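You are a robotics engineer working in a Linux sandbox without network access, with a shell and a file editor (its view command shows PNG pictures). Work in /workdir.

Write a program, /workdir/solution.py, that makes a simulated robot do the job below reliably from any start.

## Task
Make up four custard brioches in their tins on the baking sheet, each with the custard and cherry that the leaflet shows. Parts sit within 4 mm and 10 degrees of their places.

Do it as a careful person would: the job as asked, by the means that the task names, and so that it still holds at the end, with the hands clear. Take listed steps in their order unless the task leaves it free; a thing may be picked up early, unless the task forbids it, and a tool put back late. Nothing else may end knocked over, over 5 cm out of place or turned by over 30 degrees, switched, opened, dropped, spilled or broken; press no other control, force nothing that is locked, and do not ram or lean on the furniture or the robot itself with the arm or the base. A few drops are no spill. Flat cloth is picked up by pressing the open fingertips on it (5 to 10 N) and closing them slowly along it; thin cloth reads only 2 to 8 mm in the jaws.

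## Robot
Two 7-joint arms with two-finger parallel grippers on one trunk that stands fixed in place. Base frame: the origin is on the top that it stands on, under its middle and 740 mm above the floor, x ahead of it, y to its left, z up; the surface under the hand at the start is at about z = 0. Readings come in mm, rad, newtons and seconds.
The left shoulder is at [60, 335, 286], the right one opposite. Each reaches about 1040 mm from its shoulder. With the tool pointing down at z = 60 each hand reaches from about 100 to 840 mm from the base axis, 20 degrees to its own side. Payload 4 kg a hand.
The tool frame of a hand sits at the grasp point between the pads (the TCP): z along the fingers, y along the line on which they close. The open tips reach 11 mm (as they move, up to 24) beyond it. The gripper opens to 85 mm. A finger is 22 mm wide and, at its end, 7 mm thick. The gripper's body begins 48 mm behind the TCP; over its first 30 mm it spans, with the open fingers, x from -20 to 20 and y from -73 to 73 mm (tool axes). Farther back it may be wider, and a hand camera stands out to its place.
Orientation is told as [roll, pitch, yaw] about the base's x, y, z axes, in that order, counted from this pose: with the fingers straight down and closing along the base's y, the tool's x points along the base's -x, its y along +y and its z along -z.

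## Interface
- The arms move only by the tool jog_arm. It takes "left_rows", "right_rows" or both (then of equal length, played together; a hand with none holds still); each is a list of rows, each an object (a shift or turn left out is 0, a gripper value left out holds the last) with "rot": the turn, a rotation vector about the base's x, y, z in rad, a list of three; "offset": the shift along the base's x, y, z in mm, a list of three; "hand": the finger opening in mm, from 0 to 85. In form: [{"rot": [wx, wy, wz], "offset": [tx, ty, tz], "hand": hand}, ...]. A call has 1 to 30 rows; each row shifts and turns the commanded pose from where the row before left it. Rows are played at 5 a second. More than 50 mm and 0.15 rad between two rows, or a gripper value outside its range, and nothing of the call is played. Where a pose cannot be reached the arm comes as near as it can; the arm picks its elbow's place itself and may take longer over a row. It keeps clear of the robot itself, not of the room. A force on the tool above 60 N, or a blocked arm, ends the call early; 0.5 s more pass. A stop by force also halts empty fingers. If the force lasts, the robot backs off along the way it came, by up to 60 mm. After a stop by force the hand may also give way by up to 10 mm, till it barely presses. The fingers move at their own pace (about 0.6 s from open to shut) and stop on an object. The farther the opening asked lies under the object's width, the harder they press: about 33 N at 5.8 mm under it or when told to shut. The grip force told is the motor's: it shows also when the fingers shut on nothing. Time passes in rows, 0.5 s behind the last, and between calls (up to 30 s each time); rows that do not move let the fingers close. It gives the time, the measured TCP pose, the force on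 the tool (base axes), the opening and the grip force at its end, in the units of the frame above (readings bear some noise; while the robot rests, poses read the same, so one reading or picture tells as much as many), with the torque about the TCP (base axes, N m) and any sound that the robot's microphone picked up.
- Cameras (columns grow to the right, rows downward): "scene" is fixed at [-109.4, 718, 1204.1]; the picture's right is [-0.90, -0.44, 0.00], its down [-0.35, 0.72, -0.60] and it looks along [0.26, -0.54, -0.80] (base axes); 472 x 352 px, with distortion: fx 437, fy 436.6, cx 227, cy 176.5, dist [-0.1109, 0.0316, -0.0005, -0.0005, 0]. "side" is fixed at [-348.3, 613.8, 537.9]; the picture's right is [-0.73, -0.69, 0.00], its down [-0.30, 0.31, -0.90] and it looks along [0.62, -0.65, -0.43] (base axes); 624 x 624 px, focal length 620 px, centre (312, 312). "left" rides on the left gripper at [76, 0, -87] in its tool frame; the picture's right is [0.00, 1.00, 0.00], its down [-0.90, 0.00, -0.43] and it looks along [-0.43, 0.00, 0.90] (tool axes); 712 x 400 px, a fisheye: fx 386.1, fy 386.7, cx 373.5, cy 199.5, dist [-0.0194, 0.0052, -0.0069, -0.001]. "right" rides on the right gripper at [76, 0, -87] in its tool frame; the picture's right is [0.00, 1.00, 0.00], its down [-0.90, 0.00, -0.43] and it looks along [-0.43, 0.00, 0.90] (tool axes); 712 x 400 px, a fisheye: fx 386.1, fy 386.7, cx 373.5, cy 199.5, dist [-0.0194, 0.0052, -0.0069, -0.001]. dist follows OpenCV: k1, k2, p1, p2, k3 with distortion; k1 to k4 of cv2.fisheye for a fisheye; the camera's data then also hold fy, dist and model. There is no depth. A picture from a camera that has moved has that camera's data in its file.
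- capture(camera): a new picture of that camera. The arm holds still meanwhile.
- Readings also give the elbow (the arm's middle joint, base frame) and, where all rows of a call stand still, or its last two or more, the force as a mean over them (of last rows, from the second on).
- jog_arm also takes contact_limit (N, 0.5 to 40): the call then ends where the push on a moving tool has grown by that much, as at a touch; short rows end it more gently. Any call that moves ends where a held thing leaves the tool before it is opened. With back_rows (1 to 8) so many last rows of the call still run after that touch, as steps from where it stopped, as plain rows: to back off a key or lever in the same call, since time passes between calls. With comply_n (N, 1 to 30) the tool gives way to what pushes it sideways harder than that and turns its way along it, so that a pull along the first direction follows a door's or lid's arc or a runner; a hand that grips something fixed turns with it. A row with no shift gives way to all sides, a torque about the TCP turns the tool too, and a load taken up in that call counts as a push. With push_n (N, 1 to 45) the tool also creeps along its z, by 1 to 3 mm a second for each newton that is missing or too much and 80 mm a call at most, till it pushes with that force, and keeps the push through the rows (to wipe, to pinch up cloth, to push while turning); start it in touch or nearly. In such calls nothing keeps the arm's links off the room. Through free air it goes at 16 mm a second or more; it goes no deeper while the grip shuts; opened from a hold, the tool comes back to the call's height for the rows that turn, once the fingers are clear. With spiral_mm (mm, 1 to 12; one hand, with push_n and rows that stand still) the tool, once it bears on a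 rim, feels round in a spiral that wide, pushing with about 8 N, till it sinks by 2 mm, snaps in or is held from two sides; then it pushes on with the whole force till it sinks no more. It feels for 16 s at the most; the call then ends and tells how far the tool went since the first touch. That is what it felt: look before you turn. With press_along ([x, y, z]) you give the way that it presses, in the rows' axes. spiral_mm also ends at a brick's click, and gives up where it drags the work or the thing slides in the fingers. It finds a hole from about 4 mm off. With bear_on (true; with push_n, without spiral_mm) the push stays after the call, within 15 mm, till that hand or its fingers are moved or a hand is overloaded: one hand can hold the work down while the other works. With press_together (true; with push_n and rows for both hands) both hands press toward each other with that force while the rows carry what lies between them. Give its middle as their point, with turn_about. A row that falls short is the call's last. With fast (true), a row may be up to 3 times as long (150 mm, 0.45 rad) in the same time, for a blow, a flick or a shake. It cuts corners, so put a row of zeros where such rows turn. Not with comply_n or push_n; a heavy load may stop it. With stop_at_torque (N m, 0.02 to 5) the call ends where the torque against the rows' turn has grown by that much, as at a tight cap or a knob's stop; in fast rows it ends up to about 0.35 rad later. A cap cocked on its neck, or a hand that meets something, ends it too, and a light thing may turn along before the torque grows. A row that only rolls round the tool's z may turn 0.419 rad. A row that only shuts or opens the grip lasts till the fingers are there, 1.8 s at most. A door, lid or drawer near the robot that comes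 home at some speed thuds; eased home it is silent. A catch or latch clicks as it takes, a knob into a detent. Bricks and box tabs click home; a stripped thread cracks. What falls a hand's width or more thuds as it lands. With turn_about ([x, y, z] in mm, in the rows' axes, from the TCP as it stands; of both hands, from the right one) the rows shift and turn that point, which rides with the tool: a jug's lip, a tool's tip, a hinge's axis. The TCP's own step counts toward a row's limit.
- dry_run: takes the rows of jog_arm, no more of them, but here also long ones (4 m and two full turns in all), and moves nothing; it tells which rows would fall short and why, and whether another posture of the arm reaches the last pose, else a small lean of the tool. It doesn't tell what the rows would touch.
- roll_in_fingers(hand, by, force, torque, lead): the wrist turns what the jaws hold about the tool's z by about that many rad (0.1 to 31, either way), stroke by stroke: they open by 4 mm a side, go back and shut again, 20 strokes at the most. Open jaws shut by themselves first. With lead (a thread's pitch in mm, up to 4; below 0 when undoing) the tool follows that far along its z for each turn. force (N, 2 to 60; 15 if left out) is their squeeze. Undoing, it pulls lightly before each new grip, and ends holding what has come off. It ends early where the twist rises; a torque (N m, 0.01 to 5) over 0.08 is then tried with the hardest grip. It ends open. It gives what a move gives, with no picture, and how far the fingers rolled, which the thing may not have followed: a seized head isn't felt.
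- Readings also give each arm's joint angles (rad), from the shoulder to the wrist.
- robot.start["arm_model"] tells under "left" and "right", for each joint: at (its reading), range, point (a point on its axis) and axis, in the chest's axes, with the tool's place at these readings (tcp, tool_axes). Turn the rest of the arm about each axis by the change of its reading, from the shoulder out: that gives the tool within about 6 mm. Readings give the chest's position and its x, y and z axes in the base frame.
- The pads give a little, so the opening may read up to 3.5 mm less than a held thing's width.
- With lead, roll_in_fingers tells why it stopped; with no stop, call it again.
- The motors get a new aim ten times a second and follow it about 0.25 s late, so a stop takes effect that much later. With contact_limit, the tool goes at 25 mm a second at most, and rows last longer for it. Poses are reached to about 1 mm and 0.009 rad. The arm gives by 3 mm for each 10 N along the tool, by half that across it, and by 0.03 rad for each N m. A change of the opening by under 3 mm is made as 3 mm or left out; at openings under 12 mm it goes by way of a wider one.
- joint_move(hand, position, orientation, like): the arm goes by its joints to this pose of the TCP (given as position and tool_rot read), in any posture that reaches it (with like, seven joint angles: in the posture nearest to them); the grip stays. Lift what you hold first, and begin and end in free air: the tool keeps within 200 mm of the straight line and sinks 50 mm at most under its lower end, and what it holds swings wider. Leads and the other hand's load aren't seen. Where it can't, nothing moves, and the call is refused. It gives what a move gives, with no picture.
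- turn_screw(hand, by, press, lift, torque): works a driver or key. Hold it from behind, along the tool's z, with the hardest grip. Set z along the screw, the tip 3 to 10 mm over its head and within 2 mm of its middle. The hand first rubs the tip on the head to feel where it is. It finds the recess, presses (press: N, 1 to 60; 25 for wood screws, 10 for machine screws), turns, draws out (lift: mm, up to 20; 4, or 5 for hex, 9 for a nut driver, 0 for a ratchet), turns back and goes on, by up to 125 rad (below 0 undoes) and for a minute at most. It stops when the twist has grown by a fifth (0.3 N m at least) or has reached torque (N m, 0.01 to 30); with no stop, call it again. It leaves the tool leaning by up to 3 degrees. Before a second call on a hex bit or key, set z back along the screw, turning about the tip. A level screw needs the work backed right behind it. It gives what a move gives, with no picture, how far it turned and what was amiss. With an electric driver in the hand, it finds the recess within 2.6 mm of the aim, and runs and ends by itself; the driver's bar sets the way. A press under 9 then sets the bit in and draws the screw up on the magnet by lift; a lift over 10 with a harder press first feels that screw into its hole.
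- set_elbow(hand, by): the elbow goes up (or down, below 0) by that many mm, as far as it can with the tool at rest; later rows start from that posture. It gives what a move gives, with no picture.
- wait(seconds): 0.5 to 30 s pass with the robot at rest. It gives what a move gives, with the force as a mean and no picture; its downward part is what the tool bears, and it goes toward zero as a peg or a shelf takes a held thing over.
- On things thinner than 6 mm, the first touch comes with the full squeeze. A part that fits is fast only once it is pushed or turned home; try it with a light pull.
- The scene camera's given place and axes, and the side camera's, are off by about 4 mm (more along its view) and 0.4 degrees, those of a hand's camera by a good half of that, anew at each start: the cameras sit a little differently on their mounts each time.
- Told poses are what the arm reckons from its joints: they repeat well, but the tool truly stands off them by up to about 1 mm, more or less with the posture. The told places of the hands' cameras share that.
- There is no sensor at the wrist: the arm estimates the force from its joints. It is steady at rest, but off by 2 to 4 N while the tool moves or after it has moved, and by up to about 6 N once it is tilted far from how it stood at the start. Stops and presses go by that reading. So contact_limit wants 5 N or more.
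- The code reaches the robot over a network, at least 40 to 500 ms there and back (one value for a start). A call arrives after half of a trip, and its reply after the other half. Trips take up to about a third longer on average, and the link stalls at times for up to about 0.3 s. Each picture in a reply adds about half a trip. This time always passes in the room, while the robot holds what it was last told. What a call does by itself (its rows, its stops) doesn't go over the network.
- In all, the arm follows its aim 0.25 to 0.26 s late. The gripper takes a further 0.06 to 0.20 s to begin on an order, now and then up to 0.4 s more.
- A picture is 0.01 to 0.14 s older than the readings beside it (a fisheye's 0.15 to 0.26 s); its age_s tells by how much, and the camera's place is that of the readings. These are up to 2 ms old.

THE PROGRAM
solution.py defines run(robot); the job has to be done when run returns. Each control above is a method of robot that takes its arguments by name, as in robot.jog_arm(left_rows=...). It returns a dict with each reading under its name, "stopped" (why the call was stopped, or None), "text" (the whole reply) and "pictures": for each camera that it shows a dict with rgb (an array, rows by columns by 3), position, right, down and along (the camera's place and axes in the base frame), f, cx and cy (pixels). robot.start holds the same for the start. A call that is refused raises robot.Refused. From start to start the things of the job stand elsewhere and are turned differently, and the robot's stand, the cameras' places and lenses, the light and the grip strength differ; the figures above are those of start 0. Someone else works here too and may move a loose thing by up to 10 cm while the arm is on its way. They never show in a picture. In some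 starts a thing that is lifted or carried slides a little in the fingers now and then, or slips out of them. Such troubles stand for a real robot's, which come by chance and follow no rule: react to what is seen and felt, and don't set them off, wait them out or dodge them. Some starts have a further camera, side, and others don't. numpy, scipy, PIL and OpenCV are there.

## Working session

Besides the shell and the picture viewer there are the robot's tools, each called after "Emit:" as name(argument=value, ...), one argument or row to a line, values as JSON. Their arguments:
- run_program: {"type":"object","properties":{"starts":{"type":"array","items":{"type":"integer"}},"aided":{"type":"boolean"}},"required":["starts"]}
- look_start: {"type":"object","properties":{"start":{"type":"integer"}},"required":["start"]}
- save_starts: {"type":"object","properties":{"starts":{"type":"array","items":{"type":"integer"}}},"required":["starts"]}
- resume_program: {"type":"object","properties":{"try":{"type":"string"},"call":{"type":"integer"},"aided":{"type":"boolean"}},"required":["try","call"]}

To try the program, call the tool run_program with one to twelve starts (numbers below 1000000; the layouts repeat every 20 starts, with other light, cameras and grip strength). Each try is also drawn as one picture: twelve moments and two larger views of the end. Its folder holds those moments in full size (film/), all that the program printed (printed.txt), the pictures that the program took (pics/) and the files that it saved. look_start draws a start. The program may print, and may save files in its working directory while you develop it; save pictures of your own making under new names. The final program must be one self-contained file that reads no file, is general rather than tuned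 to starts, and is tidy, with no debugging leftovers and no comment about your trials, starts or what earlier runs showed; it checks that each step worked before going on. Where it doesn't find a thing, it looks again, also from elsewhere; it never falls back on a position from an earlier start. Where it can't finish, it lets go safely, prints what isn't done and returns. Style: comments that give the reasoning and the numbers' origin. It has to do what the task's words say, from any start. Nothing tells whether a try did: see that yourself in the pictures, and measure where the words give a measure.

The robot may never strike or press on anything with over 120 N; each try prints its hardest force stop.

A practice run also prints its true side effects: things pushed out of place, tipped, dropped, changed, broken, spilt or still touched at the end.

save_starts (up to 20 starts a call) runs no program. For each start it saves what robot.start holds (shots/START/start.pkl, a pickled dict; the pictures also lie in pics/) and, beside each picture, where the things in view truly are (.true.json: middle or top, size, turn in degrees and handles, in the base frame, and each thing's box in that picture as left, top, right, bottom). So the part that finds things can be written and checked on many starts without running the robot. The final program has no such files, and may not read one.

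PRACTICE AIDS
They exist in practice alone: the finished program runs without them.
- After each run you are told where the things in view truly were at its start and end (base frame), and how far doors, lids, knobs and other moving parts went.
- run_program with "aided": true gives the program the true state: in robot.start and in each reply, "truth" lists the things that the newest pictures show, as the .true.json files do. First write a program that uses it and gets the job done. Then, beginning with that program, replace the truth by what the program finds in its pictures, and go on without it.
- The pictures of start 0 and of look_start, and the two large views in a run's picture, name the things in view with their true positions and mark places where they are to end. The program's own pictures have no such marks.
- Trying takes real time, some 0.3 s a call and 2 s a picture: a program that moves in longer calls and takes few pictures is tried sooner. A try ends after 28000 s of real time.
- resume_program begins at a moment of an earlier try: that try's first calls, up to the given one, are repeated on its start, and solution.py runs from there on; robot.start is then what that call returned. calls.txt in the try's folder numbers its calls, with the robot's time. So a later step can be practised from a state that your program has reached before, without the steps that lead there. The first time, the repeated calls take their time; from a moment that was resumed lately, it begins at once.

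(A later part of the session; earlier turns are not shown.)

```bash
cd /workdir && cat src/a_head.py src/b_view.py src/c_parts.py
```

```text
"""Make up four custard brioches on the ringed baking sheet, in the leaflet's order.

The hand cameras survey the board and fit a solid of revolution to every part. Each part is looked
at again from close by, stood up first if it has tipped over, gripped just under its width, measured
in the fingers, set into its seat and checked there. Units are mm, rad and N, in the base frame.
"""
import heapq
import itertools
from dataclasses import dataclass, replace
from functools import lru_cache

import cv2
import numpy as np
from scipy.spatial.transform import Rotation

UP = np.array([0.0, 0.0, 1.0])
DOWN_AXES = np.diag([-1.0, 1.0, -1.0])  # the tool's axes at roll = pitch = yaw = 0


def unit(v):
    return v / (np.linalg.norm(v, axis=-1, keepdims=True) + 1e-12)


def turn(rotvec):
    return Rotation.from_rotvec(rotvec).as_matrix()


def level(angle):
    """The level unit vector with this heading."""
    return np.array([np.cos(angle), np.sin(angle), 0.0])


def wrap(angle):
    return (angle + np.pi) % (2 * np.pi) - np.pi


def heading_of(v):
    return np.arctan2(v[1], v[0])


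def frame_about(axis):
    """Some right-handed frame (as columns) whose z is this axis."""
    x = unit(np.cross([0.0, 1.0, 0.0] if abs(axis[1]) < 0.9 else [1.0, 0.0, 0.0], axis))
    return np.column_stack([x, np.cross(axis, x), axis])


def circle(radius, z, count):
    a = np.arange(count) * 2 * np.pi / count
    return np.column_stack([radius * np.cos(a), radius * np.sin(a), np.full(count, float(z))])


def ramp(x, zero, one):
    """0 at `zero`, 1 at `one`, straight between: a soft threshold in either direction."""
    return np.clip((x - zero) / (one - zero), 0.0, 1.0)


# ---------------------------------------------------------------------------------------- the hand

CAMERA_AT = np.array([76.0, 0.0, -87.0])  # the hand camera in the tool frame, as specified
CAMERA_ALONG = unit(np.array([-0.43, 0.0, 0.90]))


def tip_reach(opening):
    """How far the tips stand beyond the TCP. They swing on 57 mm links: 24 shut, 11 wide open."""
    return 24.2 - 57.15 + np.sqrt(57.15 ** 2 - (opening / 2 - 5.3) ** 2)


def finger_blocks(opening):
    """Pad, finger back, knuckle and links of both fingers, each as the corners of a convex block.

    The pad is the specified 22 x 7 mm; the rest is traced from the hand camera's view of it.
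    """
    y, z = opening / 2, tip_reach(opening)
    sections = [
        (11.0, [(y, z), (y + 7, z), (y + 7, z - 38), (y, z - 38)]),
        (7.0, [(y + 7, z - 4), (y + 12, z - 12), (y + 14, z - 38), (y + 7, z - 38)]),
        (19.5, [(y + 2, z - 43), (y + 7, z - 38), (y + 13, z - 42), (22, -66), (5, -66)]),
        (14.0, [(y + 7, z - 38), (y + 27, z - 42), (y + 32, z - 49), (56, -70), (38, -70)]),
    ]
    return [np.array([(sx * half, sy * a, b) for a, b in outline for sx in (-1, 1)])
            for half, outline in sections for sy in (-1, 1)]


@lru_cache(None)
def hand_cloud(opening):
    """Points all over the hand in the tool frame, and the extra room that each of them is given.

    The blocks behind the fingers are traced from side views and so are known less well.
    """
    def box(x, y, z):
        return np.array(list(itertools.product(x, y, z)), float)

    camera = CAMERA_AT + box((-14, 14), (-14, 14), (-28, 1)) @ turn([0, np.arcsin(CAMERA_ALONG[0]), 0]).T
    blocks = [(block, 0.0 if k < 4 else 1.5) for k, block in enumerate(finger_blocks(opening))]
    blocks += [(block, 5.0) for block in (
        box((-20, 20), (-70, 70), (-98, -55)),  # the body with its links
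        box((-62, 40), (-25, 25), (-130, -85)),  # its base with the plug
        np.vstack([circle(47, -110, 8), circle(47, -330, 8)]),  # the wrist
        box((30, 82), (-45, 45), (-165, -140)),  # the wrist's own sensor bar
        camera)]
    points, extra = [], []
    for block, margin in blocks:
        cell = 4.0 + 2 * margin
        filled = np.vstack([np.linspace(a, b, int(np.linalg.norm(a - b) / cell) + 2)
                            for a, b in itertools.combinations(block, 2)])
        filled = np.vstack([block, filled[np.unique(np.round(filled / cell), axis=0, return_index=True)[1]]])
        points.append(filled), extra.append(np.full(len(filled), margin))
    return np.vstack(points), np.concatenate(extra)


# ---------------------------------------------------------------------------------------- pictures

@dataclass
class Lens:
    """What sets one hand camera apart from its told data."""
    mount: np.ndarray  # a shift and a turn, in the tool's axes
    cast: np.ndarray  # its log R/G and log G/B for grey things


class View:
    """A hand camera's picture: its geometry, its colours and the edges in it."""

    def __init__(self, picture, tool_at, tool_axes, opening, lens):
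        self.picture, self.opening = picture, opening
        self.tool_at, self.tool_axes = tool_at, tool_axes
        self.rgb = cv2.GaussianBlur(picture["rgb"].astype(np.float32), (0, 0), 0.8)
        self.correct(lens)

    def correct(self, lens):
        p = self.picture
        self.eye = p["position"] + self.tool_axes @ lens.mount[:3]
        self.axes = np.array([p["right"], p["down"], p["along"]]) @ turn(self.tool_axes @ lens.mount[3:]).T
        hidden = np.zeros(p["rgb"].shape[:2], np.uint8)
        for block in finger_blocks(self.opening):
            hull = cv2.convexHull(self.project(self.tool_at + block @ self.tool_axes.T).round().astype(np.int32))
            cv2.fillConvexPoly(hidden, hull, 1)
        self.clear = cv2.dilate(hidden, np.ones((7, 7), np.uint8)) == 0
        self._balance(lens.cast)
        self._maps = {}

    def ratios(self):
        """Log R/G, log G/B and log brightness: shade changes only the last."""
        log = np.log(cv2.GaussianBlur(self.rgb, (0, 0), 0.75) + 6)
        return log[..., 0] - log[..., 1], log[..., 1] - log[..., 2], log.mean(axis=2)

    def _balance(self, cast):
        """Brightness, hue and tint, with the board as the reference.

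        The board is the commonest warm colour in every view. Against the grey table its ratios are
        R/G = e^0.27 and G/B = e^0.28, which takes out each picture's exposure and local light.
        """
        red, yellow, light = self.ratios()
        red, yellow = red - float(cast[0]), yellow - float(cast[1])
        wood = self.clear & (red > 0.15) & (red < 0.5) & (yellow > 0.1) & (yellow < 0.5)
        if wood.sum() > 8000:
            red, yellow = red - np.median(red[wood]) + 0.27, yellow - np.median(yellow[wood]) + 0.28
            self.light = light - np.median(light[wood])
        else:
            self.light = light - np.median(light[self.clear]) + 0.2  # the grey top is that much lighter
        self.hue = np.degrees(np.arctan2(yellow, red))
        self.tint = np.hypot(red, yellow)

    def likeness(self, colour):
        """How much each pixel looks like this colour, from 0 to 1.

        Measured hue and tint: red 1 deg, 1.1; chocolate 30, 0.33; wood 47, 0.39; dough 66, 0.3;
        vanilla 75, 0.75; green 130, 0.9; metal and table top under 0.1. The limits lie midway.
        """
        if colour not in self._maps:
            h, t, light = self.hue, self.tint, self.light
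            rules = {
                "red": lambda: ramp(abs(h), 24, 14) * ramp(t, 0.35, 0.6),
                "green": lambda: ramp(h, 92, 108) * ramp(t, 0.2, 0.4),
                "vanilla": lambda: ramp(abs(h - 78), 19, 12) * ramp(t, 0.45, 0.6),
                "dough": lambda: ramp(abs(h - 70), 17, 11) * ramp(t, 0.11, 0.19) * ramp(t, 0.62, 0.5),
                "chocolate": lambda: (ramp(abs(h - 20), 23, 16) * ramp(t, 0.09, 0.17) * ramp(t, 0.7, 0.55)
                                      * ramp(light, 0.25, 0.0)),
                "wood": lambda: ramp(abs(h - 46), 13, 8) * ramp(t, 0.15, 0.25) * ramp(t, 0.65, 0.55),
                "black": lambda: ramp(t, 0.27, 0.17) * ramp(light, -0.2, -0.5),
                "silver": lambda: ramp(t, 0.24, 0.12) * ramp(light, -0.6, -0.3),
                "grey": lambda: ramp(t, 0.24, 0.12),
            }
            self._maps[colour] = rules[colour]().astype(np.float32)
        return self._maps[colour]

    def glints(self):
        """How uneven the brightness is around each pixel, from 0 (like the table) to 1."""
        if "glints" not in self._maps:
            uneven = cv2.GaussianBlur(abs(self.light - cv2.GaussianBlur(self.light, (0, 0), 4)), (0, 0), 4)
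            self._maps["glints"] = ramp(uneven, 0.015, 0.05).astype(np.float32)
        return self._maps["glints"]

    def _directions(self, blur):
        """Each pixel's edge direction as a doubled angle's cosine and sine, fading with the contrast."""
        if blur not in self._maps:
            log = np.log(self.rgb + 12)
            channels = np.dstack([log.mean(axis=2), 2 * (log[..., :2] - log[..., 1:])])
            du, dv = (cv2.Sobel(channels, -1, *order, scale=0.25) for order in ((1, 0), (0, 1)))
            uu, vv, uv = ((a * b).sum(axis=2) for a, b in ((du, du), (dv, dv), (du, dv)))
            doubled = np.dstack([uu - vv, 2 * uv]) / (uu + vv + 0.08 ** 2)[..., None]
            self._maps[blur] = cv2.GaussianBlur(doubled * self.clear[..., None], (0, 0), blur)
        return self._maps[blur]

    def agreement(self, edges, shifts):
        """For each shift of a model, how many of its edge points then lie along edges of the picture."""
        start = self.project(edges.points)
        across = self.project(edges.points + edges.normals) - start
        middle = edges.points.mean(axis=0)
        pixels = start + (self.project(middle + shifts) - self.project(middle))[:, None]
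        angle = 2 * np.arctan2(across[:, 1], across[:, 0])
        doubled = self.sample(self._directions(int(np.ceil(np.median(np.linalg.norm(across, axis=1)) / 1.5))), pixels)
        total = doubled[..., 0] @ np.cos(angle) + doubled[..., 1] @ np.sin(angle)
        if edges.colour:
            inside, outside = (self.sample(self.likeness(edges.colour), pixels + k * across) for k in (-2, 2))
            total += 0.5 * (inside - outside) @ edges.outer
        return total

    def project(self, points):
        """Pixels of these points (OpenCV's fisheye model)."""
        p = self.picture
        q = (points - self.eye) @ self.axes.T
        off = np.hypot(q[..., 0], q[..., 1]) + 1e-9
        angle = np.minimum(np.arctan2(off, q[..., 2]), 1.35)  # the lens model folds back past this
        k, a2 = p["dist"], angle * angle
        scale = angle * (1 + a2 * (k[0] + a2 * (k[1] + a2 * (k[2] + a2 * k[3])))) / off
        return np.stack([p["f"] * scale * q[..., 0] + p["cx"], p["fy"] * scale * q[..., 1] + p["cy"]], axis=-1)

    def ray(self, pixel):
        p = self.picture
        lens = np.array([[p["f"], 0, p["cx"]], [0, p["fy"], p["cy"]], [0, 0, 1.0]])
        flat = cv2.fisheye.undistortPoints(np.array([[pixel]], float), lens, np.array(p["dist"], float))
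        return unit(np.append(flat[0, 0], 1.0) @ self.axes)

    def sees(self, pixels, past_fingers=True):
        """Which pixels lie well inside the picture and, if asked, clear of the fingers."""
        rows, cols = self.clear.shape
        u, v = pixels[..., 0], pixels[..., 1]
        inside = (u > 10) & (u < cols - 11) & (v > 4) & (v < rows - 5)
        if not past_fingers:
            return inside
        return inside & self.clear[np.clip(v, 0, rows - 1).astype(int), np.clip(u, 0, cols - 1).astype(int)]

    @staticmethod
    def sample(image, pixels):
        pixels = np.asarray(pixels if pixels.ndim == 3 else pixels[None], np.float32)
        return cv2.remap(image, pixels, None, cv2.INTER_LINEAR, borderMode=cv2.BORDER_REPLICATE)

    def find_edges(self, edges, reach):
        """Search across each model edge for the picture's edge.

        Returns the offsets along the normals (mm), each find's strength (0 to 1) and mm per pixel.
        """
        start = self.project(edges.points)
        across = self.project(edges.points + edges.normals) - start
        grain = 1 / np.linalg.norm(across, axis=1)
        half = int(np.clip(np.ceil(reach / np.median(grain)), 3, 30))
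        steps = np.arange(-half - 3, half + 4, dtype=float)
        pixels = start[:, None] + steps[:, None] * unit(across)[:, None]
        rgb = self.sample(self.rgb, pixels)
        step = (rgb[:, 4:-2] - rgb[:, 2:-4]) / (rgb.mean(axis=(1, 2))[:, None, None] + 12)
        lighter = step.mean(axis=2)
        # Colour steps count double: shadows and wood grain change little but the brightness.
        contrast = np.sqrt(lighter ** 2 + 4 * (step[..., 0] - step[..., 1]) ** 2
                           + 4 * (step[..., 1] - step[..., 2]) ** 2)
        peak = np.zeros_like(contrast, bool)
        peak[:, 1:-1] = (contrast[:, 1:-1] >= contrast[:, :-2]) & (contrast[:, 1:-1] > contrast[:, 2:])
        strength = peak * contrast ** 2 / (contrast ** 2 + edges.faint ** 2)
        strength *= np.where(edges.lighter[:, None] * lighter < 0, 0.1, 1.0)
        if edges.colour:
            like = self.sample(self.likeness(edges.colour), pixels)
            fits = like[:, :-6] * (1 - edges.stands_out * like[:, 6:])
            strength *= np.where(edges.outer[:, None], 0.2 + 0.8 * fits, 1.0)
        offsets = steps[3:-3] * grain[:, None]
        best = np.argmax(strength * np.exp(-0.5 * (offsets / np.maximum(reach, 2 * grain[:, None])) ** 2), axis=1)
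        line, best = np.arange(len(best)), np.clip(best, 1, 2 * half - 1)
        a, b, c = (contrast[line, best + k] for k in (-1, 0, 1))
        between = np.clip(0.5 * (a - c) / np.minimum(a - 2 * b + c, -1e-6), -0.5, 0.5)
        return offsets[line, best] + between * grain, strength[line, best], grain


@dataclass
class Edges:
    """Points on a model's visible edges, with normals square to the line of sight."""
    points: np.ndarray
    normals: np.ndarray
    outer: np.ndarray  # on the silhouette, so that the thing's colour ends there
    lighter: np.ndarray  # +1 or -1 where the picture has to get lighter or darker along the normal
    colour: str = ""
    stands_out: float = 1.0  # 0 for a colour that the background may have as well
    faint: float = 0.1  # the contrast that counts half; about three times the cameras' grain

    def only(self, keep):
        return Edges(self.points[keep], self.normals[keep], self.outer[keep], self.lighter[keep],
                     self.colour, self.stands_out, self.faint)


def silhouette(cloud, eye, count):
    """Evenly spread points and outward normals on the outline of a convex cloud, seen from `eye`."""
    sight = cloud - eye
    flat = sight @ frame_about(unit(sight.mean(axis=0)))
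    flat = flat[:, :2] / np.maximum(flat[:, 2:], 1.0)
    ring = cv2.convexHull(flat.astype(np.float32), returnPoints=False)[:, 0]
    ring = np.append(ring, ring[0])
    run = np.append(0, np.cumsum(np.linalg.norm(np.diff(flat[ring], axis=0), axis=1)))
    at = (np.arange(count) + 0.5) * run[-1] / count
    side = np.searchsorted(run, at) - 1
    a, b = cloud[ring[side]], cloud[ring[side + 1]]
    points = a + (b - a) * ((at - run[side]) / (run[side + 1] - run[side]))[:, None]
    normals = unit(np.cross(b - a, points - eye))
    return points, normals * np.sign(np.sum(normals * (points - cloud.mean(axis=0)), axis=1))[:, None]


def across_sight(points, tangents, outward, eye):
    """Normals of a drawn edge: square to it and to the line of sight, on the `outward` side."""
    normals = unit(np.cross(tangents, points - eye))
    return normals * np.where(np.sum(normals * outward, axis=1) < 0, -1, 1)[:, None]


def fit_edges(edges_of, centre, axes, views, priors, reaches):
    """Shift and turn a rigid model until its edges lie on those in the views.

    `edges_of(centre, axes, view)` gives the visible edges; `priors(centre, axes)` gives what else is
    known, as rows (six slopes, wanted change, tolerance). `reaches` are the shrinking search widths.
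    Returns the centre, the axes and, for each view, the edge length seen and the share of it found.
    """
    for reach in reaches:
        slopes, offsets, weights, grains, owner = [], [], [], [], []
        for k, view in enumerate(views):
            edges = edges_of(centre, axes, view)
            if len(edges.points) >= 8:
                offset, strength, grain = view.find_edges(edges, reach)
                slopes.append(np.hstack([edges.normals, np.cross(edges.points - centre, edges.normals)]))
                offsets.append(offset), weights.append(strength), grains.append(grain)
                owner.append(np.full(len(offset), k))
        if not slopes:
            return centre, axes, np.zeros(len(views)), np.zeros(len(views))
        slope, offset, strength, grain, owner = map(np.concatenate, (slopes, offsets, weights, grains, owner))
        known = np.array([[*row, want] / np.float64(tolerance) for row, want, tolerance in priors(centre, axes)])
        noise = 0.35 + 0.8 * grain  # flutes and lumps, plus most of a pixel
        move = np.zeros(6)
        for _ in range(4):
            miss = (offset - slope @ move) / np.maximum(noise, reach / 3)
            weight = strength / (1 + miss ** 2) ** 2 / noise ** 2 / 3  # neighbours err alike in threes
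            normal = slope.T @ (slope * weight[:, None]) + known[:, :6].T @ known[:, :6]
            move = np.linalg.solve(normal + np.diag([1e-3] * 3 + [2.0] * 3),
                                   slope.T @ (weight * offset) + known[:, :6].T @ known[:, 6])
        centre, axes = centre + move[:3], turn(move[3:]) @ axes
    found = strength * np.exp(-0.5 * ((offset - slope @ move) / noise) ** 2)
    seen = np.bincount(owner, minlength=len(views)).astype(float)
    return centre, axes, seen, np.bincount(owner, found, len(views)) / np.maximum(seen, 1)


def keep_shift(direction, change, tolerance):
    return [*direction, 0, 0, 0], change, tolerance


def keep_turn(direction, change, tolerance):
    return [0, 0, 0, *direction], change, tolerance


def pad_edges(centre, axes, view):
    """The edges of both pads: the light strip on their near side and their dark far outline."""
    y, z = view.opening / 2, tip_reach(view.opening)
    lines = [  # from, to, outward, and whether the picture gets lighter that way
        ((11, y + 1.3, z - 34), (11, y + 1.3, z - 6), (0, 1, 0), 1),
        ((11, y + 6.5, z - 34), (11, y + 6.5, z - 14), (0, 1, 0), -1),
        ((11, y + 2.3, z - 36.7), (11, y + 5.5, z - 36.7), (0, 0, 1), 1),
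        ((-11, y, z - 33), (-11, y, z - 7), (-1, 0, 0), 1),
        ((-6, y, z), (6, y, z), (0, 0, 1), 1),
    ]
    rows = []
    for a, b, outward, lighter in lines:
        for mirror in (np.array([1, 1, 1]), np.array([1, -1, 1])):
            rows += [[*p * mirror, *np.subtract(b, a) * mirror, *outward * mirror, lighter]
                     for p in np.linspace(a, b, 8)]
    rows = np.array(rows, float)
    points = centre + rows[:, :3] @ axes.T
    normals = across_sight(points, rows[:, 3:6] @ axes.T, rows[:, 6:9] @ axes.T, view.eye)
    edges = Edges(points, normals, np.zeros(len(rows), bool), rows[:, 9], faint=0.15)
    return edges.only(view.sees(view.project(points), past_fingers=False))


def find_mount(view):
    """The correction to a hand camera's told place, from where it sees its own open fingers.

    The told place is off by about 2.5 mm and 0.25 degrees. Tying the camera to the pads removes
    that error just where it matters, at the grasp point. Returns the correction and its score.
    """
    at, axes = view.tool_at, view.tool_axes

    def priors(centre, turned):
        twist = Rotation.from_matrix(turned @ axes.T).as_rotvec()
        return [keep_turn(e, -twist @ e, 0.004) for e in np.eye(3)]

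    guesses = [at + a * view.axes[0] + b * view.axes[1] for a in (-5, 0, 5) for b in (-5, 0, 5)]
    fits = [fit_edges(pad_edges, g, axes, [view], priors, (4, 3, 2, 1, 1)) for g in guesses]
    centre, turned, _, found = max(fits, key=lambda f: f[3][0])
    # The pads seem moved by this much; in truth the camera has moved the opposite way.
    back = axes @ turned.T
    eye = at + back @ (view.eye - centre)
    return np.append(axes.T @ (eye - view.eye), axes.T @ Rotation.from_matrix(back).as_rotvec()), found[0]


def calibrate(views):
    """A camera's Lens, from its views of the whole table with the fingers open."""
    mounts, scores = map(np.array, zip(*(find_mount(view) for view in views)))
    # Table and sheet are the coolest large surfaces and fill well over a third of these views.
    ratios = np.vstack([np.dstack(view.ratios()[:2])[view.clear][::7] for view in views])
    warmth = ratios.sum(axis=1)
    low, high = np.percentile(warmth, (5, 35))
    return Lens(np.median(mounts[scores > 0.85 * scores.max()], axis=0),
                np.median(ratios[(warmth > low) & (warmth < high)], axis=0))


# ------------------------------------------------------------------------------------------- parts

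def corner_gap(out, past):
    """The distance to a solid, from those to its side and to its end; below zero inside it."""
    return np.where((out > 0) & (past > 0), np.hypot(out, past), np.maximum(out, past))


@dataclass(eq=False)
class Kind:
    """A sort of part: a solid of revolution about its middle, traced from close-up pictures."""
    name: str
    outline: list  # (radius, height) from the foot to the top
    lip: tuple  # (radius, height) of the edge of its hollow
    lying: float  # its tilt when it lies on its side
    seated: float  # the height of its middle over the sheet's floor in the finished brioche
    girth: float  # the height at which flat jaws meet it
    bite: float  # how far past that the fingertips go; its seat leaves room for no more
    squeeze: float  # the opening to ask for when gripping it
    rights: float  # let go at up to this tilt it rocks upright: well under half its toppling angle

    def __post_init__(self):
        self.radii, self.heights = np.array(self.outline, float).T
        self.radius, self.half = self.radii.max(), self.heights[-1]
        self.cloud = np.vstack([circle(r, z, 32) for r, z in self.outline])

    def depth(self, axis):
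        """How far its lowest point lies under its middle when its axis points this way."""
        return np.max(self.radii * np.hypot(axis[0], axis[1]) - self.heights * axis[2])


# The soft parts' openings give 3 to 4 N, half of what dents them; the rigid tin's gives 18 N.
TIN = Kind("tin", [(17.5, -12.5), (28.4, 12.5)], (28.2, 12.5),
           lying=1.13, seated=12.5, girth=12.0, bite=9.0, squeeze=53.0, rights=0.4)
DOUGH = Kind("dough ball", [(12.5, -20), (17.6, -12), (22, -3), (24.4, 6), (24.1, 11), (21.6, 17), (18.5, 20)],
             (15.3, 19.0), lying=1.1, seated=22.0, girth=7.5, bite=4.0, squeeze=43.5, rights=0.2)
CUSTARD = Kind("custard", [(11.6, -11), (12.4, -9.5), (12.7, 6), (10.8, 11)], (9.0, 11.0),
               lying=np.pi / 2, seated=41.5, girth=4.0, bite=3.5, squeeze=22.0, rights=0.35)
CHERRY = Kind("cherry", [(9.3 * np.sin(a), -8.5 * np.cos(a)) for a in np.linspace(0.2, np.pi - 0.2, 9)],
              (0.0, 8.5), lying=0.0, seated=55.5, girth=0.0, bite=3.5, squeeze=16.5, rights=0.0)
KINDS = {"silver": TIN, "black": TIN, "dough": DOUGH, "vanilla": CUSTARD, "chocolate": CUSTARD,
         "red": CHERRY, "green": CHERRY}


@dataclass(eq=False)
class Part:
    colour: str
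    centre: np.ndarray
    axis: np.ndarray  # toward its hollow
    score: float = 0.0  # the share of its edges that the pictures bear out

    def __str__(self):
        return self.kind.name if self.kind is DOUGH else f"{self.colour} {self.kind.name}"

    @property
    def kind(self):
        return KINDS[self.colour]

    @property
    def tilt(self):
        return np.arccos(np.clip(self.axis[2], -1, 1))

    @property
    def stands(self):
        """Upright enough to be set into its seat as it is, with the wrist making up the rest."""
        return self.tilt < 0.26 or self.kind is CHERRY

    def moved(self, centre, axis):
        return Part(self.colour, np.array(centre, float), np.array(axis, float), self.score)

    def in_frame(self, at, axes):
        return self.moved((self.centre - at) @ axes, self.axis @ axes)

    def out_of_frame(self, at, axes):
        return self.moved(at + axes @ self.centre, axes @ self.axis)

    def take_over(self, other):
        self.centre, self.axis, self.score = other.centre, other.axis, other.score

    def cloud(self):
        return self.centre + self.kind.cloud @ frame_about(self.axis).T

    def gap(self, points):
        """About how far these points are from it; below zero inside it or its hollow."""
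        q = points - self.centre
        z = q @ self.axis
        off_axis = np.sqrt(np.maximum(np.sum(q * q, axis=-1) - z * z, 0))
        return corner_gap(off_axis - np.interp(z, self.kind.heights, self.kind.radii), abs(z) - self.kind.half)

    def through_lip(self, points, eye):
        """Which lines of sight pass through the opening of its hollow."""
        radius, height = self.kind.lip
        middle, sight = self.centre + height * self.axis, eye - points
        share = (middle - points) @ self.axis / np.maximum(sight @ self.axis, 1e-6)
        return np.linalg.norm(points + share[:, None] * sight - middle, axis=1) < radius - 1

    def hides(self, points, eye):
        sight = unit(eye - points)
        nearest = np.sum((self.centre - points) * sight, axis=1)
        along = np.maximum(nearest[:, None] + np.linspace(-1, 1, 15) * self.kind.radius, 1.5)
        blocked = self.gap(points[:, None] + along[..., None] * sight[:, None]).min(axis=1) < 1.0
        return blocked & ~((self.gap(points) < 1.0) & self.through_lip(points, eye))

    def edges(self, view):
        """Its silhouette and, where they show, the lip of its hollow and the edge of a tin's floor."""
        kind, eye, axes = self.kind, view.eye, frame_about(self.axis)
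        size = kind.radius * view.picture["f"] / np.linalg.norm(self.centre - eye)
        count = int(np.clip(2 * size, 20, 60))  # a point every three pixels
        points, normals = silhouette(self.cloud(), eye, count)
        groups = [(points, normals, True, 0)]
        rings = {TIN: [(*kind.lip, 0), (kind.radii[0], 1 - kind.half, 0)], DOUGH: [(*kind.lip, 1)]}.get(kind, [])
        if unit(eye - self.centre - kind.lip[1] * self.axis) @ self.axis > 0.25:
            for radius, height, lighter in rings:
                outward = circle(1.0, 0.0, 2 * count // 3) @ axes.T
                ring = self.centre + radius * outward + height * self.axis
                keep = np.min(np.sum((points[None] - ring[:, None]) * normals, axis=2), axis=1) > 2.0
                if height < 0:
                    keep &= self.through_lip(ring, eye)
                across = across_sight(ring, np.cross(self.axis, outward), outward, eye)
                groups.append((ring[keep], across[keep], False, lighter))
        points, normals = (np.vstack([g[k] for g in groups]) for k in (0, 1))
        outer, lighter = (np.concatenate([np.full(len(g[0]), g[k]) for g in groups]) for k in (2, 3))
        # Silver mirrors its surroundings, so it has no colour to go by; chocolate is near the wood's.
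        return Edges(points, normals, outer, lighter, "" if self.colour == "silver" else self.colour,
                     faint=0.06 if self.colour in ("silver", "chocolate") else 0.1)

    def fill(self, edges, view):
        """How well points just inside its outline have its colour. Silver may mirror anything but black."""
        wall = np.vstack([self.centre + share * (edges.points[edges.outer] - self.centre) for share in (0.7, 0.85)])
        if not len(wall):
            return []
        like = view.sample(view.likeness("black" if self.colour == "silver" else self.colour), view.project(wall))[0]
        return 1 - like if self.colour == "silver" else like

    def dimple(self, view):
        """How much lighter a custard's upper face is at its near rim than inside.

        Little light gets into the dimple, which makes this 1.15 or more; the flat foot gives 1 or
        less. Red less blue is used, as that leaves the white highlights out.
        """
        top = self.centre + self.kind.half * UP
        toward = np.arctan2(*(view.eye - top)[1::-1])

        def shade(radii, spread):
            points = [top + r * level(toward + a) for r in radii for a in np.linspace(-spread, spread, 15)]
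            rgb = view.sample(view.rgb, view.project(np.array(points)))[0]
            return max(np.median(rgb[:, 0] - rgb[:, 2]), 1.0)

        return shade((9.5, 10.3, 11.1), 1.2) / shade((3, 4.5, 6, 7), 1.6)

    def tell_ends(self, views):
        """A custard on end has nearly the same outline either way up, so go by its dimple."""
        if self.kind is CUSTARD and abs(self.axis[2]) > 0.97 and views:
            hollow_up = np.median([self.dimple(view) for view in views]) > 1.07
            self.axis = self.axis * (1 if hollow_up == (self.axis[2] > 0) else -1)
```

```bash
cd /workdir && cat src/d_scene.py
```

```text
# ------------------------------------------------------------------------------------ the workplace

# Heights over the table and sizes, from pictures taken at known places.
BOARD_TOP, SHEET_FLOOR, RING_TOP, SHEET_RIM = 12.0, 16.5, 22.5, 25.0
SHEET_HALF, RING_RADII = 110.0, (18.7, 25.0)
LEAFLET_LEAN, LEAFLET_TOP = 0.44, 300.0
RINGS = np.array([(-50, 50, 0), (50, -50, 0), (50, 50, 0), (-50, -50, 0)], float)  # ahead, to the left

# What the leaflet shows for each ring, from the bottom up.
RECIPES = 2 * [("silver", "dough", "vanilla", "red")] + 2 * [("black", "dough", "chocolate", "green")]
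STOCK = {colour: sum(colour in recipe for recipe in RECIPES) for colour in KINDS}

SHOULDER = np.array([60.0, 335.0, 286.0])

FOUND = 0.36  # the score from which a fit counts; chance edges give up to about 0.3
# The score that a part in plain sight reaches; dark and mirroring ones show fewer of their edges.
PLAIN = {"silver": 0.5, "black": 0.5, "chocolate": 0.5, "dough": 0.7, "vanilla": 0.7, "red": 0.7, "green": 0.7}


@dataclass
class Slab:
    """A level rectangle."""
    centre: np.ndarray
    heading: float
    half: np.ndarray

    @property
    def axes(self):
        c, s = np.cos(self.heading), np.sin(self.heading)
        return np.array([[c, -s, 0], [s, c, 0], [0, 0, 1.0]])

    def outside(self, points):
        """The level distance from its outline; below zero inside."""
        q = abs(((points - self.centre) @ self.axes)[..., :2]) - self.half
        return corner_gap(q[..., 0], q[..., 1])

    def outward(self, point):
        """The heading that leads out over the nearest side."""
        q = ((point - self.centre) @ self.axes)[:2]
        side = np.argmax(abs(q) - self.half)
        return self.heading + side * np.pi / 2 + (q[side] < 0) * np.pi


class Plan:
    """Views laid onto a level grid, each cell mostly from the view that sees it most squarely."""
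    STEP = 2.5

    def __init__(self, views, height):
        eyes = np.array([v.eye for v in views])
        low, high = (f(eyes[:, :2] + s * 1.5 * eyes[:, 2:], axis=0) for f, s in ((np.min, -1), (np.max, 1)))
        # Nothing can lie farther back than the arms' feet, and nothing farther out can be fetched.
        xs = np.arange(max(low[0], 50), min(high[0], 680), self.STEP)
        ys = np.arange(max(low[1], -850), min(high[1], 850), self.STEP)
        self.points = np.stack(np.meshgrid(xs, ys, [height], indexing="ij"), axis=-1)[:, :, 0]
        self.layers = []
        for view in views:
            pixels, sight = view.project(self.points), self.points - view.eye
            square = sight[..., 2] ** 2 / np.sum(sight * sight, axis=-1)
            weight = view.sees(pixels) * (square > 0.25) * square ** 5 * (300 / (view.eye[2] - height)) ** 3
            self.layers.append((view, pixels.astype(np.float32), weight.astype(np.float32)))
        self.weight = sum(weight for _, _, weight in self.layers)

    def of(self, image_of):
        total = sum(weight * View.sample(image_of(view), pixels) for view, pixels, weight in self.layers)
        return total / (self.weight + 1e-9)

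    def largest(self, mask, closing, opening):
        """The largest patch of a mask, rid of gaps and spurs under these sizes, as a filled mask."""
        mask = mask.astype(np.uint8)
        for step, size in ((cv2.MORPH_CLOSE, closing), (cv2.MORPH_OPEN, opening)):
            mask = cv2.morphologyEx(mask, step, np.ones((int(size / self.STEP) | 1,) * 2, np.uint8))
        outlines = cv2.findContours(mask, cv2.RETR_EXTERNAL, cv2.CHAIN_APPROX_NONE)[0]
        filled = np.zeros_like(mask)
        if outlines:
            cv2.drawContours(filled, [max(outlines, key=cv2.contourArea)], -1, 1, cv2.FILLED)
        return filled > 0

    def slab(self, mask):
        """The rectangle of a mask. Each side goes by its median, so things on it don't shift it."""
        border = self.points[mask & (cv2.erode(mask.astype(np.uint8), np.ones((3, 3), np.uint8)) == 0)] * [1, 1, 0]
        if len(border) < 100:
            return None
        heading = wrap(4 * np.radians(cv2.minAreaRect(border[:, :2].astype(np.float32))[2])) / 4
        for _ in range(2):
            axes = Slab(np.zeros(3), heading, np.zeros(2)).axes
            q = border @ axes
            sides = [(k, q[abs(q[:, k] - end(q[:, k])) < 12]) for k in (0, 1) for end in (np.min, np.max)]
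            longest = max(sides, key=lambda side: len(side[1]))
            k, run = longest[0], longest[1][np.argsort(longest[1][:, 1 - longest[0]])]
            step = np.diff([np.median(part, axis=0) for part in np.array_split(run, 2)], axis=0)[0]
            heading += (2 * k - 1) * step[k] / step[1 - k]
        at = np.array([np.median(run[:, k]) for k, run in sides]).reshape(2, 2)
        return Slab(axes @ [*at.mean(axis=1), 0], heading, np.diff(at)[:, 0] / 2 + self.STEP / 2)

    def blobs(self, like, radius):
        """The middles of patches of about this radius, the plainest first."""
        r = radius / self.STEP
        response = cv2.GaussianBlur(like, (0, 0), 0.5 * r) - cv2.GaussianBlur(like, (0, 0), 1.3 * r)
        # A whole disc gives 0.6; a sixth of that still lets half-hidden things through.
        peak = (response >= cv2.dilate(response, np.ones((int(1.6 * r) | 1,) * 2, np.uint8))) & (response > 0.1)
        return self.points[peak][np.argsort(-response[peak])]


def upright(height):
    """Priors for a thing that stands upright with its middle at this height."""
    def priors(centre, axes):
        lean = np.cross(axes[:, 2], UP * np.sign(axes[2, 2]))
        return [keep_shift(UP, height - centre[2], 0.05)] + [keep_turn(e, lean @ e, 0.001) for e in np.eye(3)[:2]]
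    return priors


def resting(kind, ground, tilt, play):
    """Priors for a part that touches this ground at about this tilt, pointing any way."""
    def priors(centre, axes):
        axis = axes[:, 2]
        return [keep_shift(UP, ground + kind.depth(axis) - centre[2], 0.5),
                keep_turn(unit(np.cross(UP, axis)), tilt - np.arccos(np.clip(axis[2], -1, 1)), play)]
    return priors


def near(part, shift, lean):
    """Priors for a part that is within about these amounts of where it is thought to be."""
    def priors(centre, axes):
        back = np.cross(axes[:, 2], part.axis)
        return ([keep_shift(e, (part.centre - centre) @ e, s) for e, s in zip(np.eye(3), shift * np.ones(3))]
                + [keep_turn(e, back @ e, lean) for e in np.eye(3)])
    return priors


class Scene:
    """What is known of the board, the sheet, the leaflet and the parts."""

    def __init__(self):
        self.board = self.sheet = self.leaflet = None
        self.loose = []
        self.stacks = [[] for _ in RINGS]
        self.held = None

    @property
    def parts(self):
        return self.loose + [part for stack in self.stacks for part in stack]

    def ring(self, k):
        return self.sheet.centre + self.sheet.axes @ RINGS[k] + SHEET_FLOOR * UP

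    def place(self, k, colour):
        """A part of this colour as it belongs on ring k."""
        return Part(colour, self.ring(k) + KINDS[colour].seated * UP, UP)

    def from_rings(self, points):
        """The level distance from the middle of the nearest ring."""
        return np.linalg.norm(abs(((points - self.sheet.centre) @ self.sheet.axes)[..., :2]) - abs(RINGS[0, :2]), axis=-1)

    def ground(self, point):
        if self.sheet.outside(point) < 0:
            return SHEET_FLOOR
        return BOARD_TOP if self.board.outside(point) < 0 else 0.0

    # ---- the board, the sheet and the leaflet

    def find_furniture(self, views):
        """Find board, sheet and leaflet in views that cover the table. Tells whether all were there."""
        plan = Plan(views, BOARD_TOP)
        board = plan.slab(plan.largest(plan.of(lambda v: v.likeness("wood")) > 0.5, 12, 15))
        if board is None or board.half.min() < SHEET_HALF:
            return False
        self.board = board
        plan = Plan(views, SHEET_RIM)
        wood = plan.of(lambda v: v.likeness("wood"))
        sheet = plan.slab(plan.largest((wood < 0.5) & (board.outside(plan.points) < 0), 5, 80))
        if sheet is None:
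            return False
        earlier, self.sheet = self.sheet, Slab(sheet.centre, sheet.heading, np.full(2, SHEET_HALF))
        if earlier:
            self._carry_stacks(earlier)
        self._find_leaflet(Plan(views, 0.0))
        return self.refit_sheet(views, (10, 6, 4, 2, 1.5)) > FOUND

    def _find_leaflet(self, plan):
        """Its foot: where paper, far lighter than the table, begins behind the board."""
        q = (plan.points - self.board.centre) @ self.board.axes
        behind = (q[..., 0] > self.board.half[0] + 4) & (abs(q[..., 1]) < self.board.half[1]) & (plan.weight > 0)
        light = plan.of(lambda v: v.light)
        # If it isn't made out, the whole strip behind the board is kept clear of.
        self.leaflet = Slab(self.board.centre + self.board.axes[:, 0] * (self.board.half[0] + 15),
                            self.board.heading, np.array([0, self.board.half[1]]))
        if behind.sum() > 1000:
            middle = np.mean(np.percentile(light[behind], (30, 90)))
            paper = plan.largest(behind & (light > middle), 8, 8)
            paper = plan.largest(paper, 0, 25)
            if paper.sum() > 1000:
                foot = plan.slab(paper & (q[..., 0] < q[paper][:, 0].min() + 35))
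                if foot and foot.half[1] > 150:
                    self.leaflet = Slab(foot.centre - foot.axes[:, 0] * foot.half[0], foot.heading, foot.half * [0, 1])

    def _carry_stacks(self, earlier):
        for part in (part for stack in self.stacks for part in stack):
            part.centre = self.sheet.centre + self.sheet.axes @ ((part.centre - earlier.centre) @ earlier.axes)

    def _sheet_edges(self, centre, axes, view):
        """The outline of the rim against the wood, and both feet of each empty ring seen from above."""
        along, spokes = np.linspace(-92, 92, 24)[:, None], circle(1.0, 0.0, 24)
        groups = []
        for outward in circle(1.0, 0.0, 4) @ axes.T:
            side = np.cross(UP, outward)
            # From inside, the rim's top ends the sheet; from outside, its wall would show below that.
            if (view.eye - centre) @ outward < SHEET_HALF + 20:
                points = centre + (SHEET_HALF - 0.3) * outward + along * side + (SHEET_RIM - 1) * UP
                groups.append((points, across_sight(points, side, np.tile(outward, (24, 1)), view.eye), [True] * 24))
        for middle, stack in zip(centre + RINGS @ axes.T, self.stacks):
            if not stack and unit(view.eye - middle)[2] > 0.8:
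                for radius in RING_RADII:
                    points = middle + radius * spokes + (SHEET_FLOOR + 1) * UP
                    groups.append((points, across_sight(points, np.cross(UP, spokes), spokes, view.eye), [False] * 24))
        points, normals, outer = (np.concatenate([g[k] for g in groups]) for k in range(3))
        edges = Edges(points, normals, outer, np.zeros(len(points)), "grey", faint=0.08)
        return self.visible(edges.only(np.linalg.norm(points - view.eye, axis=1) < 1.6 * view.eye[2]), view)

    def refit_sheet(self, views, reaches):
        """Correct the sheet's place from these views if they bear it out; returns the score."""
        start = self.sheet

        def priors(centre, axes):
            return (upright(0.0)(centre, axes) + [keep_shift(e, (start.centre - centre) @ e, 5) for e in np.eye(3)[:2]]
                    + [keep_turn(UP, start.heading - np.arctan2(axes[1, 0], axes[0, 0]), 0.03)])

        centre, axes, seen, found = fit_edges(self._sheet_edges, start.centre, start.axes, views, priors, reaches)
        score = seen @ found / max(seen.sum(), 20)
        if score > FOUND:
            self.sheet = Slab(centre * [1, 1, 0], np.arctan2(axes[1, 0], axes[0, 0]), start.half)
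        return score

    # ---- the parts

    def visible(self, edges, view, own=()):
        """Those edge points that neither the fingers, the board nor other parts hide."""
        edges = edges.only(view.sees(view.project(edges.points)))
        points, eye = edges.points, view.eye
        if not len(points):
            return edges
        share = (BOARD_TOP - points[:, 2]) / (eye[2] - points[:, 2])
        keep = (share < 0) | (self.board.outside(points + share[:, None] * (eye - points)) > 1)
        sights = unit(points - eye)
        for other in self.parts + ([self.held] if self.held else []):
            toward = other.centre - eye
            if other not in own and toward @ toward - np.max(sights @ toward) ** 2 < (1.3 * other.kind.radius) ** 2:
                keep &= ~other.hides(points, eye)
        return edges.only(keep)

    def views_of(self, point, radius, views, count):
        """The nearest few views that show most of a ball at this point."""
        ball = point + np.vstack([circle(radius, 0, 8), np.zeros(3)])
        showing = [v for v in views if v.sees(v.project(ball)).mean() > 0.5 and unit(v.eye - point)[2] > 0.4]
        return sorted(showing, key=lambda v: np.linalg.norm(v.eye - point))[:count]

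    def slide(self, guess, views, reach, own):
        """The guess shifted on the level, by up to `reach`, to where it agrees best with the views."""
        steps = np.arange(-reach, reach + 1, 2.0)
        shifts = np.array(list(itertools.product(steps, steps, [0.0])))
        showing = [(view, self.visible(guess.edges(view), view, own)) for view in views]
        showing = [(view, edges) for view, edges in showing if len(edges.points) >= 8]
        if not showing:
            return guess
        total = sum(view.agreement(edges, shifts) for view, edges in showing)
        part = guess.moved(guess.centre + shifts[np.argmax(total)], guess.axis)
        part.score = total.max() / sum(len(edges.points) for _, edges in showing)
        return part

    def fit(self, guess, views, priors, reaches, own=()):
        """The part that fits the views best near this guess. `own` lists what it may be a copy of."""
        def edges_of(centre, axes, view):
            return self.visible(guess.moved(centre, axes[:, 2]).edges(view), view, own)

        centre, axes, seen, found = fit_edges(edges_of, guess.centre, frame_about(guess.axis), views, priors, reaches)
        part = guess.moved(centre, axes[:, 2])
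        fill = np.concatenate([part.fill(edges_of(centre, axes, view), view) for view in views] + [[0.0]]).mean()
        # The right colour fills over 0.7 of the wall, a wrong one under 0.25.
        part.score = seen @ found / max(seen.sum(), 16) * ramp(fill, 0.25, 0.6)
        return part

    def could_rest(self, part):
        """A part is neither inside the board or the leaflet nor held up by thin air."""
        cloud = part.cloud()
        inside = min(corner_gap(self.board.outside(cloud), cloud[:, 2] - BOARD_TOP).min(), self.leaflet_gap(cloud).min())
        foot = cloud[cloud[:, 2] < cloud[:, 2].min() + 2]
        return inside > -5 and (foot[0, 2] < 5 or self.board.outside(foot).min() < -2)

    def identify(self, colour, point, views, own=()):
        """Try every way in which a part of this colour could rest near this point."""
        kind = KINDS[colour]
        views = self.views_of(point, kind.radius, views, 4)
        if not views:
            return None
        sight = point - views[0].eye
        from_edge = self.board.outside(point)
        grounds = {self.ground(point)} | ({0.0, BOARD_TOP} if abs(from_edge) < kind.radius else set())

        def best_of(poses, count):
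            """Slide each (ground, tilt, heading, play) into place, then fit the likeliest few."""
            rough = []
            for ground, tilt, heading, play in poses:
                axis = np.cos(tilt) * UP + np.sin(tilt) * level(self.board.outward(point) + heading)
                height = ground + kind.depth(axis)
                guess = Part(colour, point + sight * 0.6 * (height - point[2]) / sight[2], axis)
                guess.centre[2] = height
                priors = resting(kind, ground, tilt, play) if play else upright(height)
                rough.append((self.slide(guess, views[:3], 0.6 * kind.radius + 4, own), priors))
            rough.sort(key=lambda fit: -fit[0].score)
            fits = [self.fit(part, views, priors, (4, 3, 2, 1.5, 1.5), own) for part, priors in rough[:count]]
            for part in fits:
                part.score *= self.could_rest(part)
            return max(fits, key=lambda part: part.score)

        standing = best_of([(g, 0.0, 0.0, 0.0) for g in grounds], 2)
        if kind is CHERRY or (from_edge < -kind.radius and standing.score > PLAIN[colour] + 0.1):
            return standing
        poses = [(g, kind.lying, a, 0.04) for g in grounds for a in np.arange(12) * np.pi / 6]
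        if abs(from_edge) < kind.radius + 12:  # it may be propped on the board's edge
            poses += [(0.0, tilt, a, 0.15) for tilt in (0.35, 0.6) for a in (-0.4, 0.0, 0.4)]
        if kind is not CUSTARD:  # a custard's two ends are told apart by its dimple, from close by
            poses += [(g, np.pi, 0.0, 0.0) for g in grounds]
        tipped = best_of(poses, 4)
        if kind is CUSTARD:  # lying, it shows which end is which only by the broader bevel at its dimple
            about = tipped.moved(tipped.centre, -tipped.axis)
            about = self.fit(about, views, near(about, (3, 3, 0.5), 0.04), (2, 1.5, 1.5), own)
            tipped = max(tipped, about, key=lambda part: part.score * self.could_rest(part))
        return tipped if tipped.score > standing.score + 0.02 else standing  # it has more freedom to fit with

    def track(self, part, views):
        """The part as these views show it, taking it to rest in the same way as before."""
        kind = part.kind
        ground = min((0.0, BOARD_TOP, SHEET_FLOOR), key=lambda g: abs(part.centre[2] - kind.depth(part.axis) - g))
        if abs(part.axis[2]) > 0.999:
            priors = upright(part.centre[2])
        elif abs(part.centre[2] - kind.depth(part.axis) - ground) < 2:
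            priors = resting(kind, ground, part.tilt, 0.05)
        else:
            priors = near(part, (5, 5, 1), 0.1)
        return self.fit(part, views, priors, (0.3 * kind.radius + 2, 4, 3, 2, 1.5, 1.5), [part])

    def in_plain_view(self, part, view):
        if np.linalg.norm(part.centre - view.eye) > 270 or unit(view.eye - part.centre)[2] < 0.3:
            return False
        edges = part.edges(view)
        return len(self.visible(edges, view, [part]).points) > 0.7 * len(edges.points)

    def refresh(self, views, point, radius):
        """Bring the loose parts around this point up to date: some may have gone, others come."""
        for part in self.loose:
            showing = [view for view in views if self.in_plain_view(part, view)]
            if showing and np.linalg.norm((part.centre - point)[:2]) < radius:
                part.take_over(self.track(part, self.views_of(part.centre, 0, showing, 3) or showing))
        self.loose = [part for part in self.loose if part.score > FOUND]
        self.search(views, point, radius)

    def lacking(self, colour):
        return STOCK[colour] - sum(part.colour == colour for part in self.parts + [self.held] if part)

    def search(self, views, point, radius):
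        """Look for loose parts around this point, and all over the views for those that are lacking."""
        plan = Plan(views, 25.0)
        in_room = self.leaflet_gap(plan.points) > 5
        in_room &= (self.board.outside(plan.points) < 130) & (self.robot_gap(plan.points) > 5)
        for colour, kind in KINDS.items():
            like = plan.of(lambda v: v.likeness(colour))
            if colour == "silver":  # grey on grey only shows by its glints
                on_wood = (self.board.outside(plan.points) < -5) & (self.sheet.outside(plan.points) > 5)
                like *= np.maximum(on_wood, plan.of(View.glints) * ~self._glints_anyway(plan.points))
            spots = plan.blobs(like * in_room, kind.radius)
            if self.lacking(colour) <= 0:
                spots = spots[np.linalg.norm((spots - point)[:, :2], axis=1) < radius]
            for spot in spots[:2 * STOCK[colour] + 4]:
                if not self.explains(spot, colour, views):
                    same = [p for p in self.loose if p.colour == colour and p.gap(spot) < 10]
                    part = self.identify(colour, spot, views, same)
                    if part and part.score > FOUND:
                        self._admit(part)
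            # Of more finds than there can be, the doubtful ones go; the others stay till they are looked at.
            own = sorted((p for p in self.loose if p.colour == colour), key=lambda p: -p.score)
            surplus = [p for p in own[max(len(own) + self.lacking(colour), 0):] if p.score < PLAIN[colour] + 0.1]
            self.loose = [p for p in self.loose if p not in surplus]

    def explains(self, spot, colour, views):
        """Whether a patch of colour at this spot is only a known part, or lies behind one."""
        known = [p for p in self.parts + [self.held] if p and (p.score > PLAIN[p.colour] or p not in self.loose)]
        eyes = [view.eye for view in self.views_of(spot, 0, views, 1)]
        return any(p.gap(spot) < 0 or any(p.colour == colour and p.hides(spot[None], eye)[0] for eye in eyes)
                   for p in known)

    def _glints_anyway(self, points):
        """The sheet's rim, its rings and the leaflet's foot."""
        return ((abs(self.sheet.outside(points) + 6) < 14) | (abs(self.from_rings(points) - 22) < 7)
                | (self.leaflet.outside(points) < 18))

    def _admit(self, part):
        """Add a find, unless it overlaps something that is better borne out."""
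        rivals = [p for p in self.parts if p.gap(part.centre) < 0 or part.gap(p.centre) < 0]
        if all(p in self.loose and p.score / PLAIN[p.colour] < part.score / PLAIN[part.colour] for p in rivals):
            same = [p for p in rivals if p.colour == part.colour][:1]
            self.loose = [p for p in self.loose if p not in rivals] + (same or [part])
            self.loose[-1].take_over(part)

    def check_top(self, k, views):
        """Measure the uppermost part on ring k. Tells whether it is there, upright and in its place."""
        part = self.stacks[k][-1]
        place = self.place(k, part.colour)
        views = self.views_of(place.centre, part.kind.radius, views, 3)
        standing = self.fit(place, views, upright(place.centre[2]), (5, 4, 3, 2, 1.5, 1.5), [part])
        free = self.fit(standing, views, near(standing, (3, 3, 1), 0.2), (3, 2, 1.5, 1.5), [part])
        # The task allows 4 mm and 0.17 rad; what is kept back covers the error of the measurement.
        good = (standing.score > 0.8 * PLAIN[part.colour] and np.linalg.norm(standing.centre - place.centre) < 3.2
                and (free.tilt < 0.14 or part.kind is CHERRY))
        if good:
            part.take_over(standing)
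        return good

    # ---- room to move in

    def leaflet_gap(self, points):
        """The gap to the leaflet, and to the wall that may stand right behind its 200 mm deep prop."""
        q = (points - self.leaflet.centre) @ self.leaflet.axes
        before = q[..., 2] * np.sin(LEAFLET_LEAN) - q[..., 0] * np.cos(LEAFLET_LEAN)
        leaflet = np.maximum(corner_gap(abs(q[..., 1]) - self.leaflet.half[1], before), q[..., 2] - LEAFLET_TOP)
        return np.minimum(leaflet, 200 - q[..., 0])

    @staticmethod
    def robot_gap(points):
        """The gap to the arms' pedestals and to the camera mast with its bracket."""
        x, y, z = points[..., 0], points[..., 1], points[..., 2]
        pedestals = corner_gap(np.hypot(x - SHOULDER[0], abs(y) - SHOULDER[1]) - 50, z - SHOULDER[2] - 60)
        bracket = corner_gap(corner_gap(x - 85, abs(y) - 30), abs(z - 95) - 20)
        return np.minimum(np.minimum(pedestals, bracket), np.hypot(x, y) - 52)

    def gap(self, points, extra=0.0, ignore=()):
        """The least room that any of these points has, less its `extra`."""
        z = points[:, 2]
        gaps = np.minimum(np.minimum(self.leaflet_gap(points), self.robot_gap(points)), z)
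        low = z < 130  # a finished brioche is 81 high
        if low.any():
            p, z, on_sheet = points[low], z[low], self.sheet.outside(points[low])
            from_ring = self.from_rings(p)
            solids = [gaps[low], corner_gap(self.board.outside(p), z - BOARD_TOP),
                      corner_gap(on_sheet, z - SHEET_FLOOR), corner_gap(abs(on_sheet + 4) - 4, z - SHEET_RIM),
                      corner_gap(abs(from_ring - np.mean(RING_RADII)) - np.ptp(RING_RADII) / 2, z - RING_TOP)]
            first, last = p.min(axis=0) - 70, p.max(axis=0) + 70
            solids += [part.gap(p) for part in self.parts
                       if part not in ignore and np.all((part.centre > first) & (part.centre < last))]
            gaps[low] = np.min(solids, axis=0)
        return np.min(gaps - extra)
```

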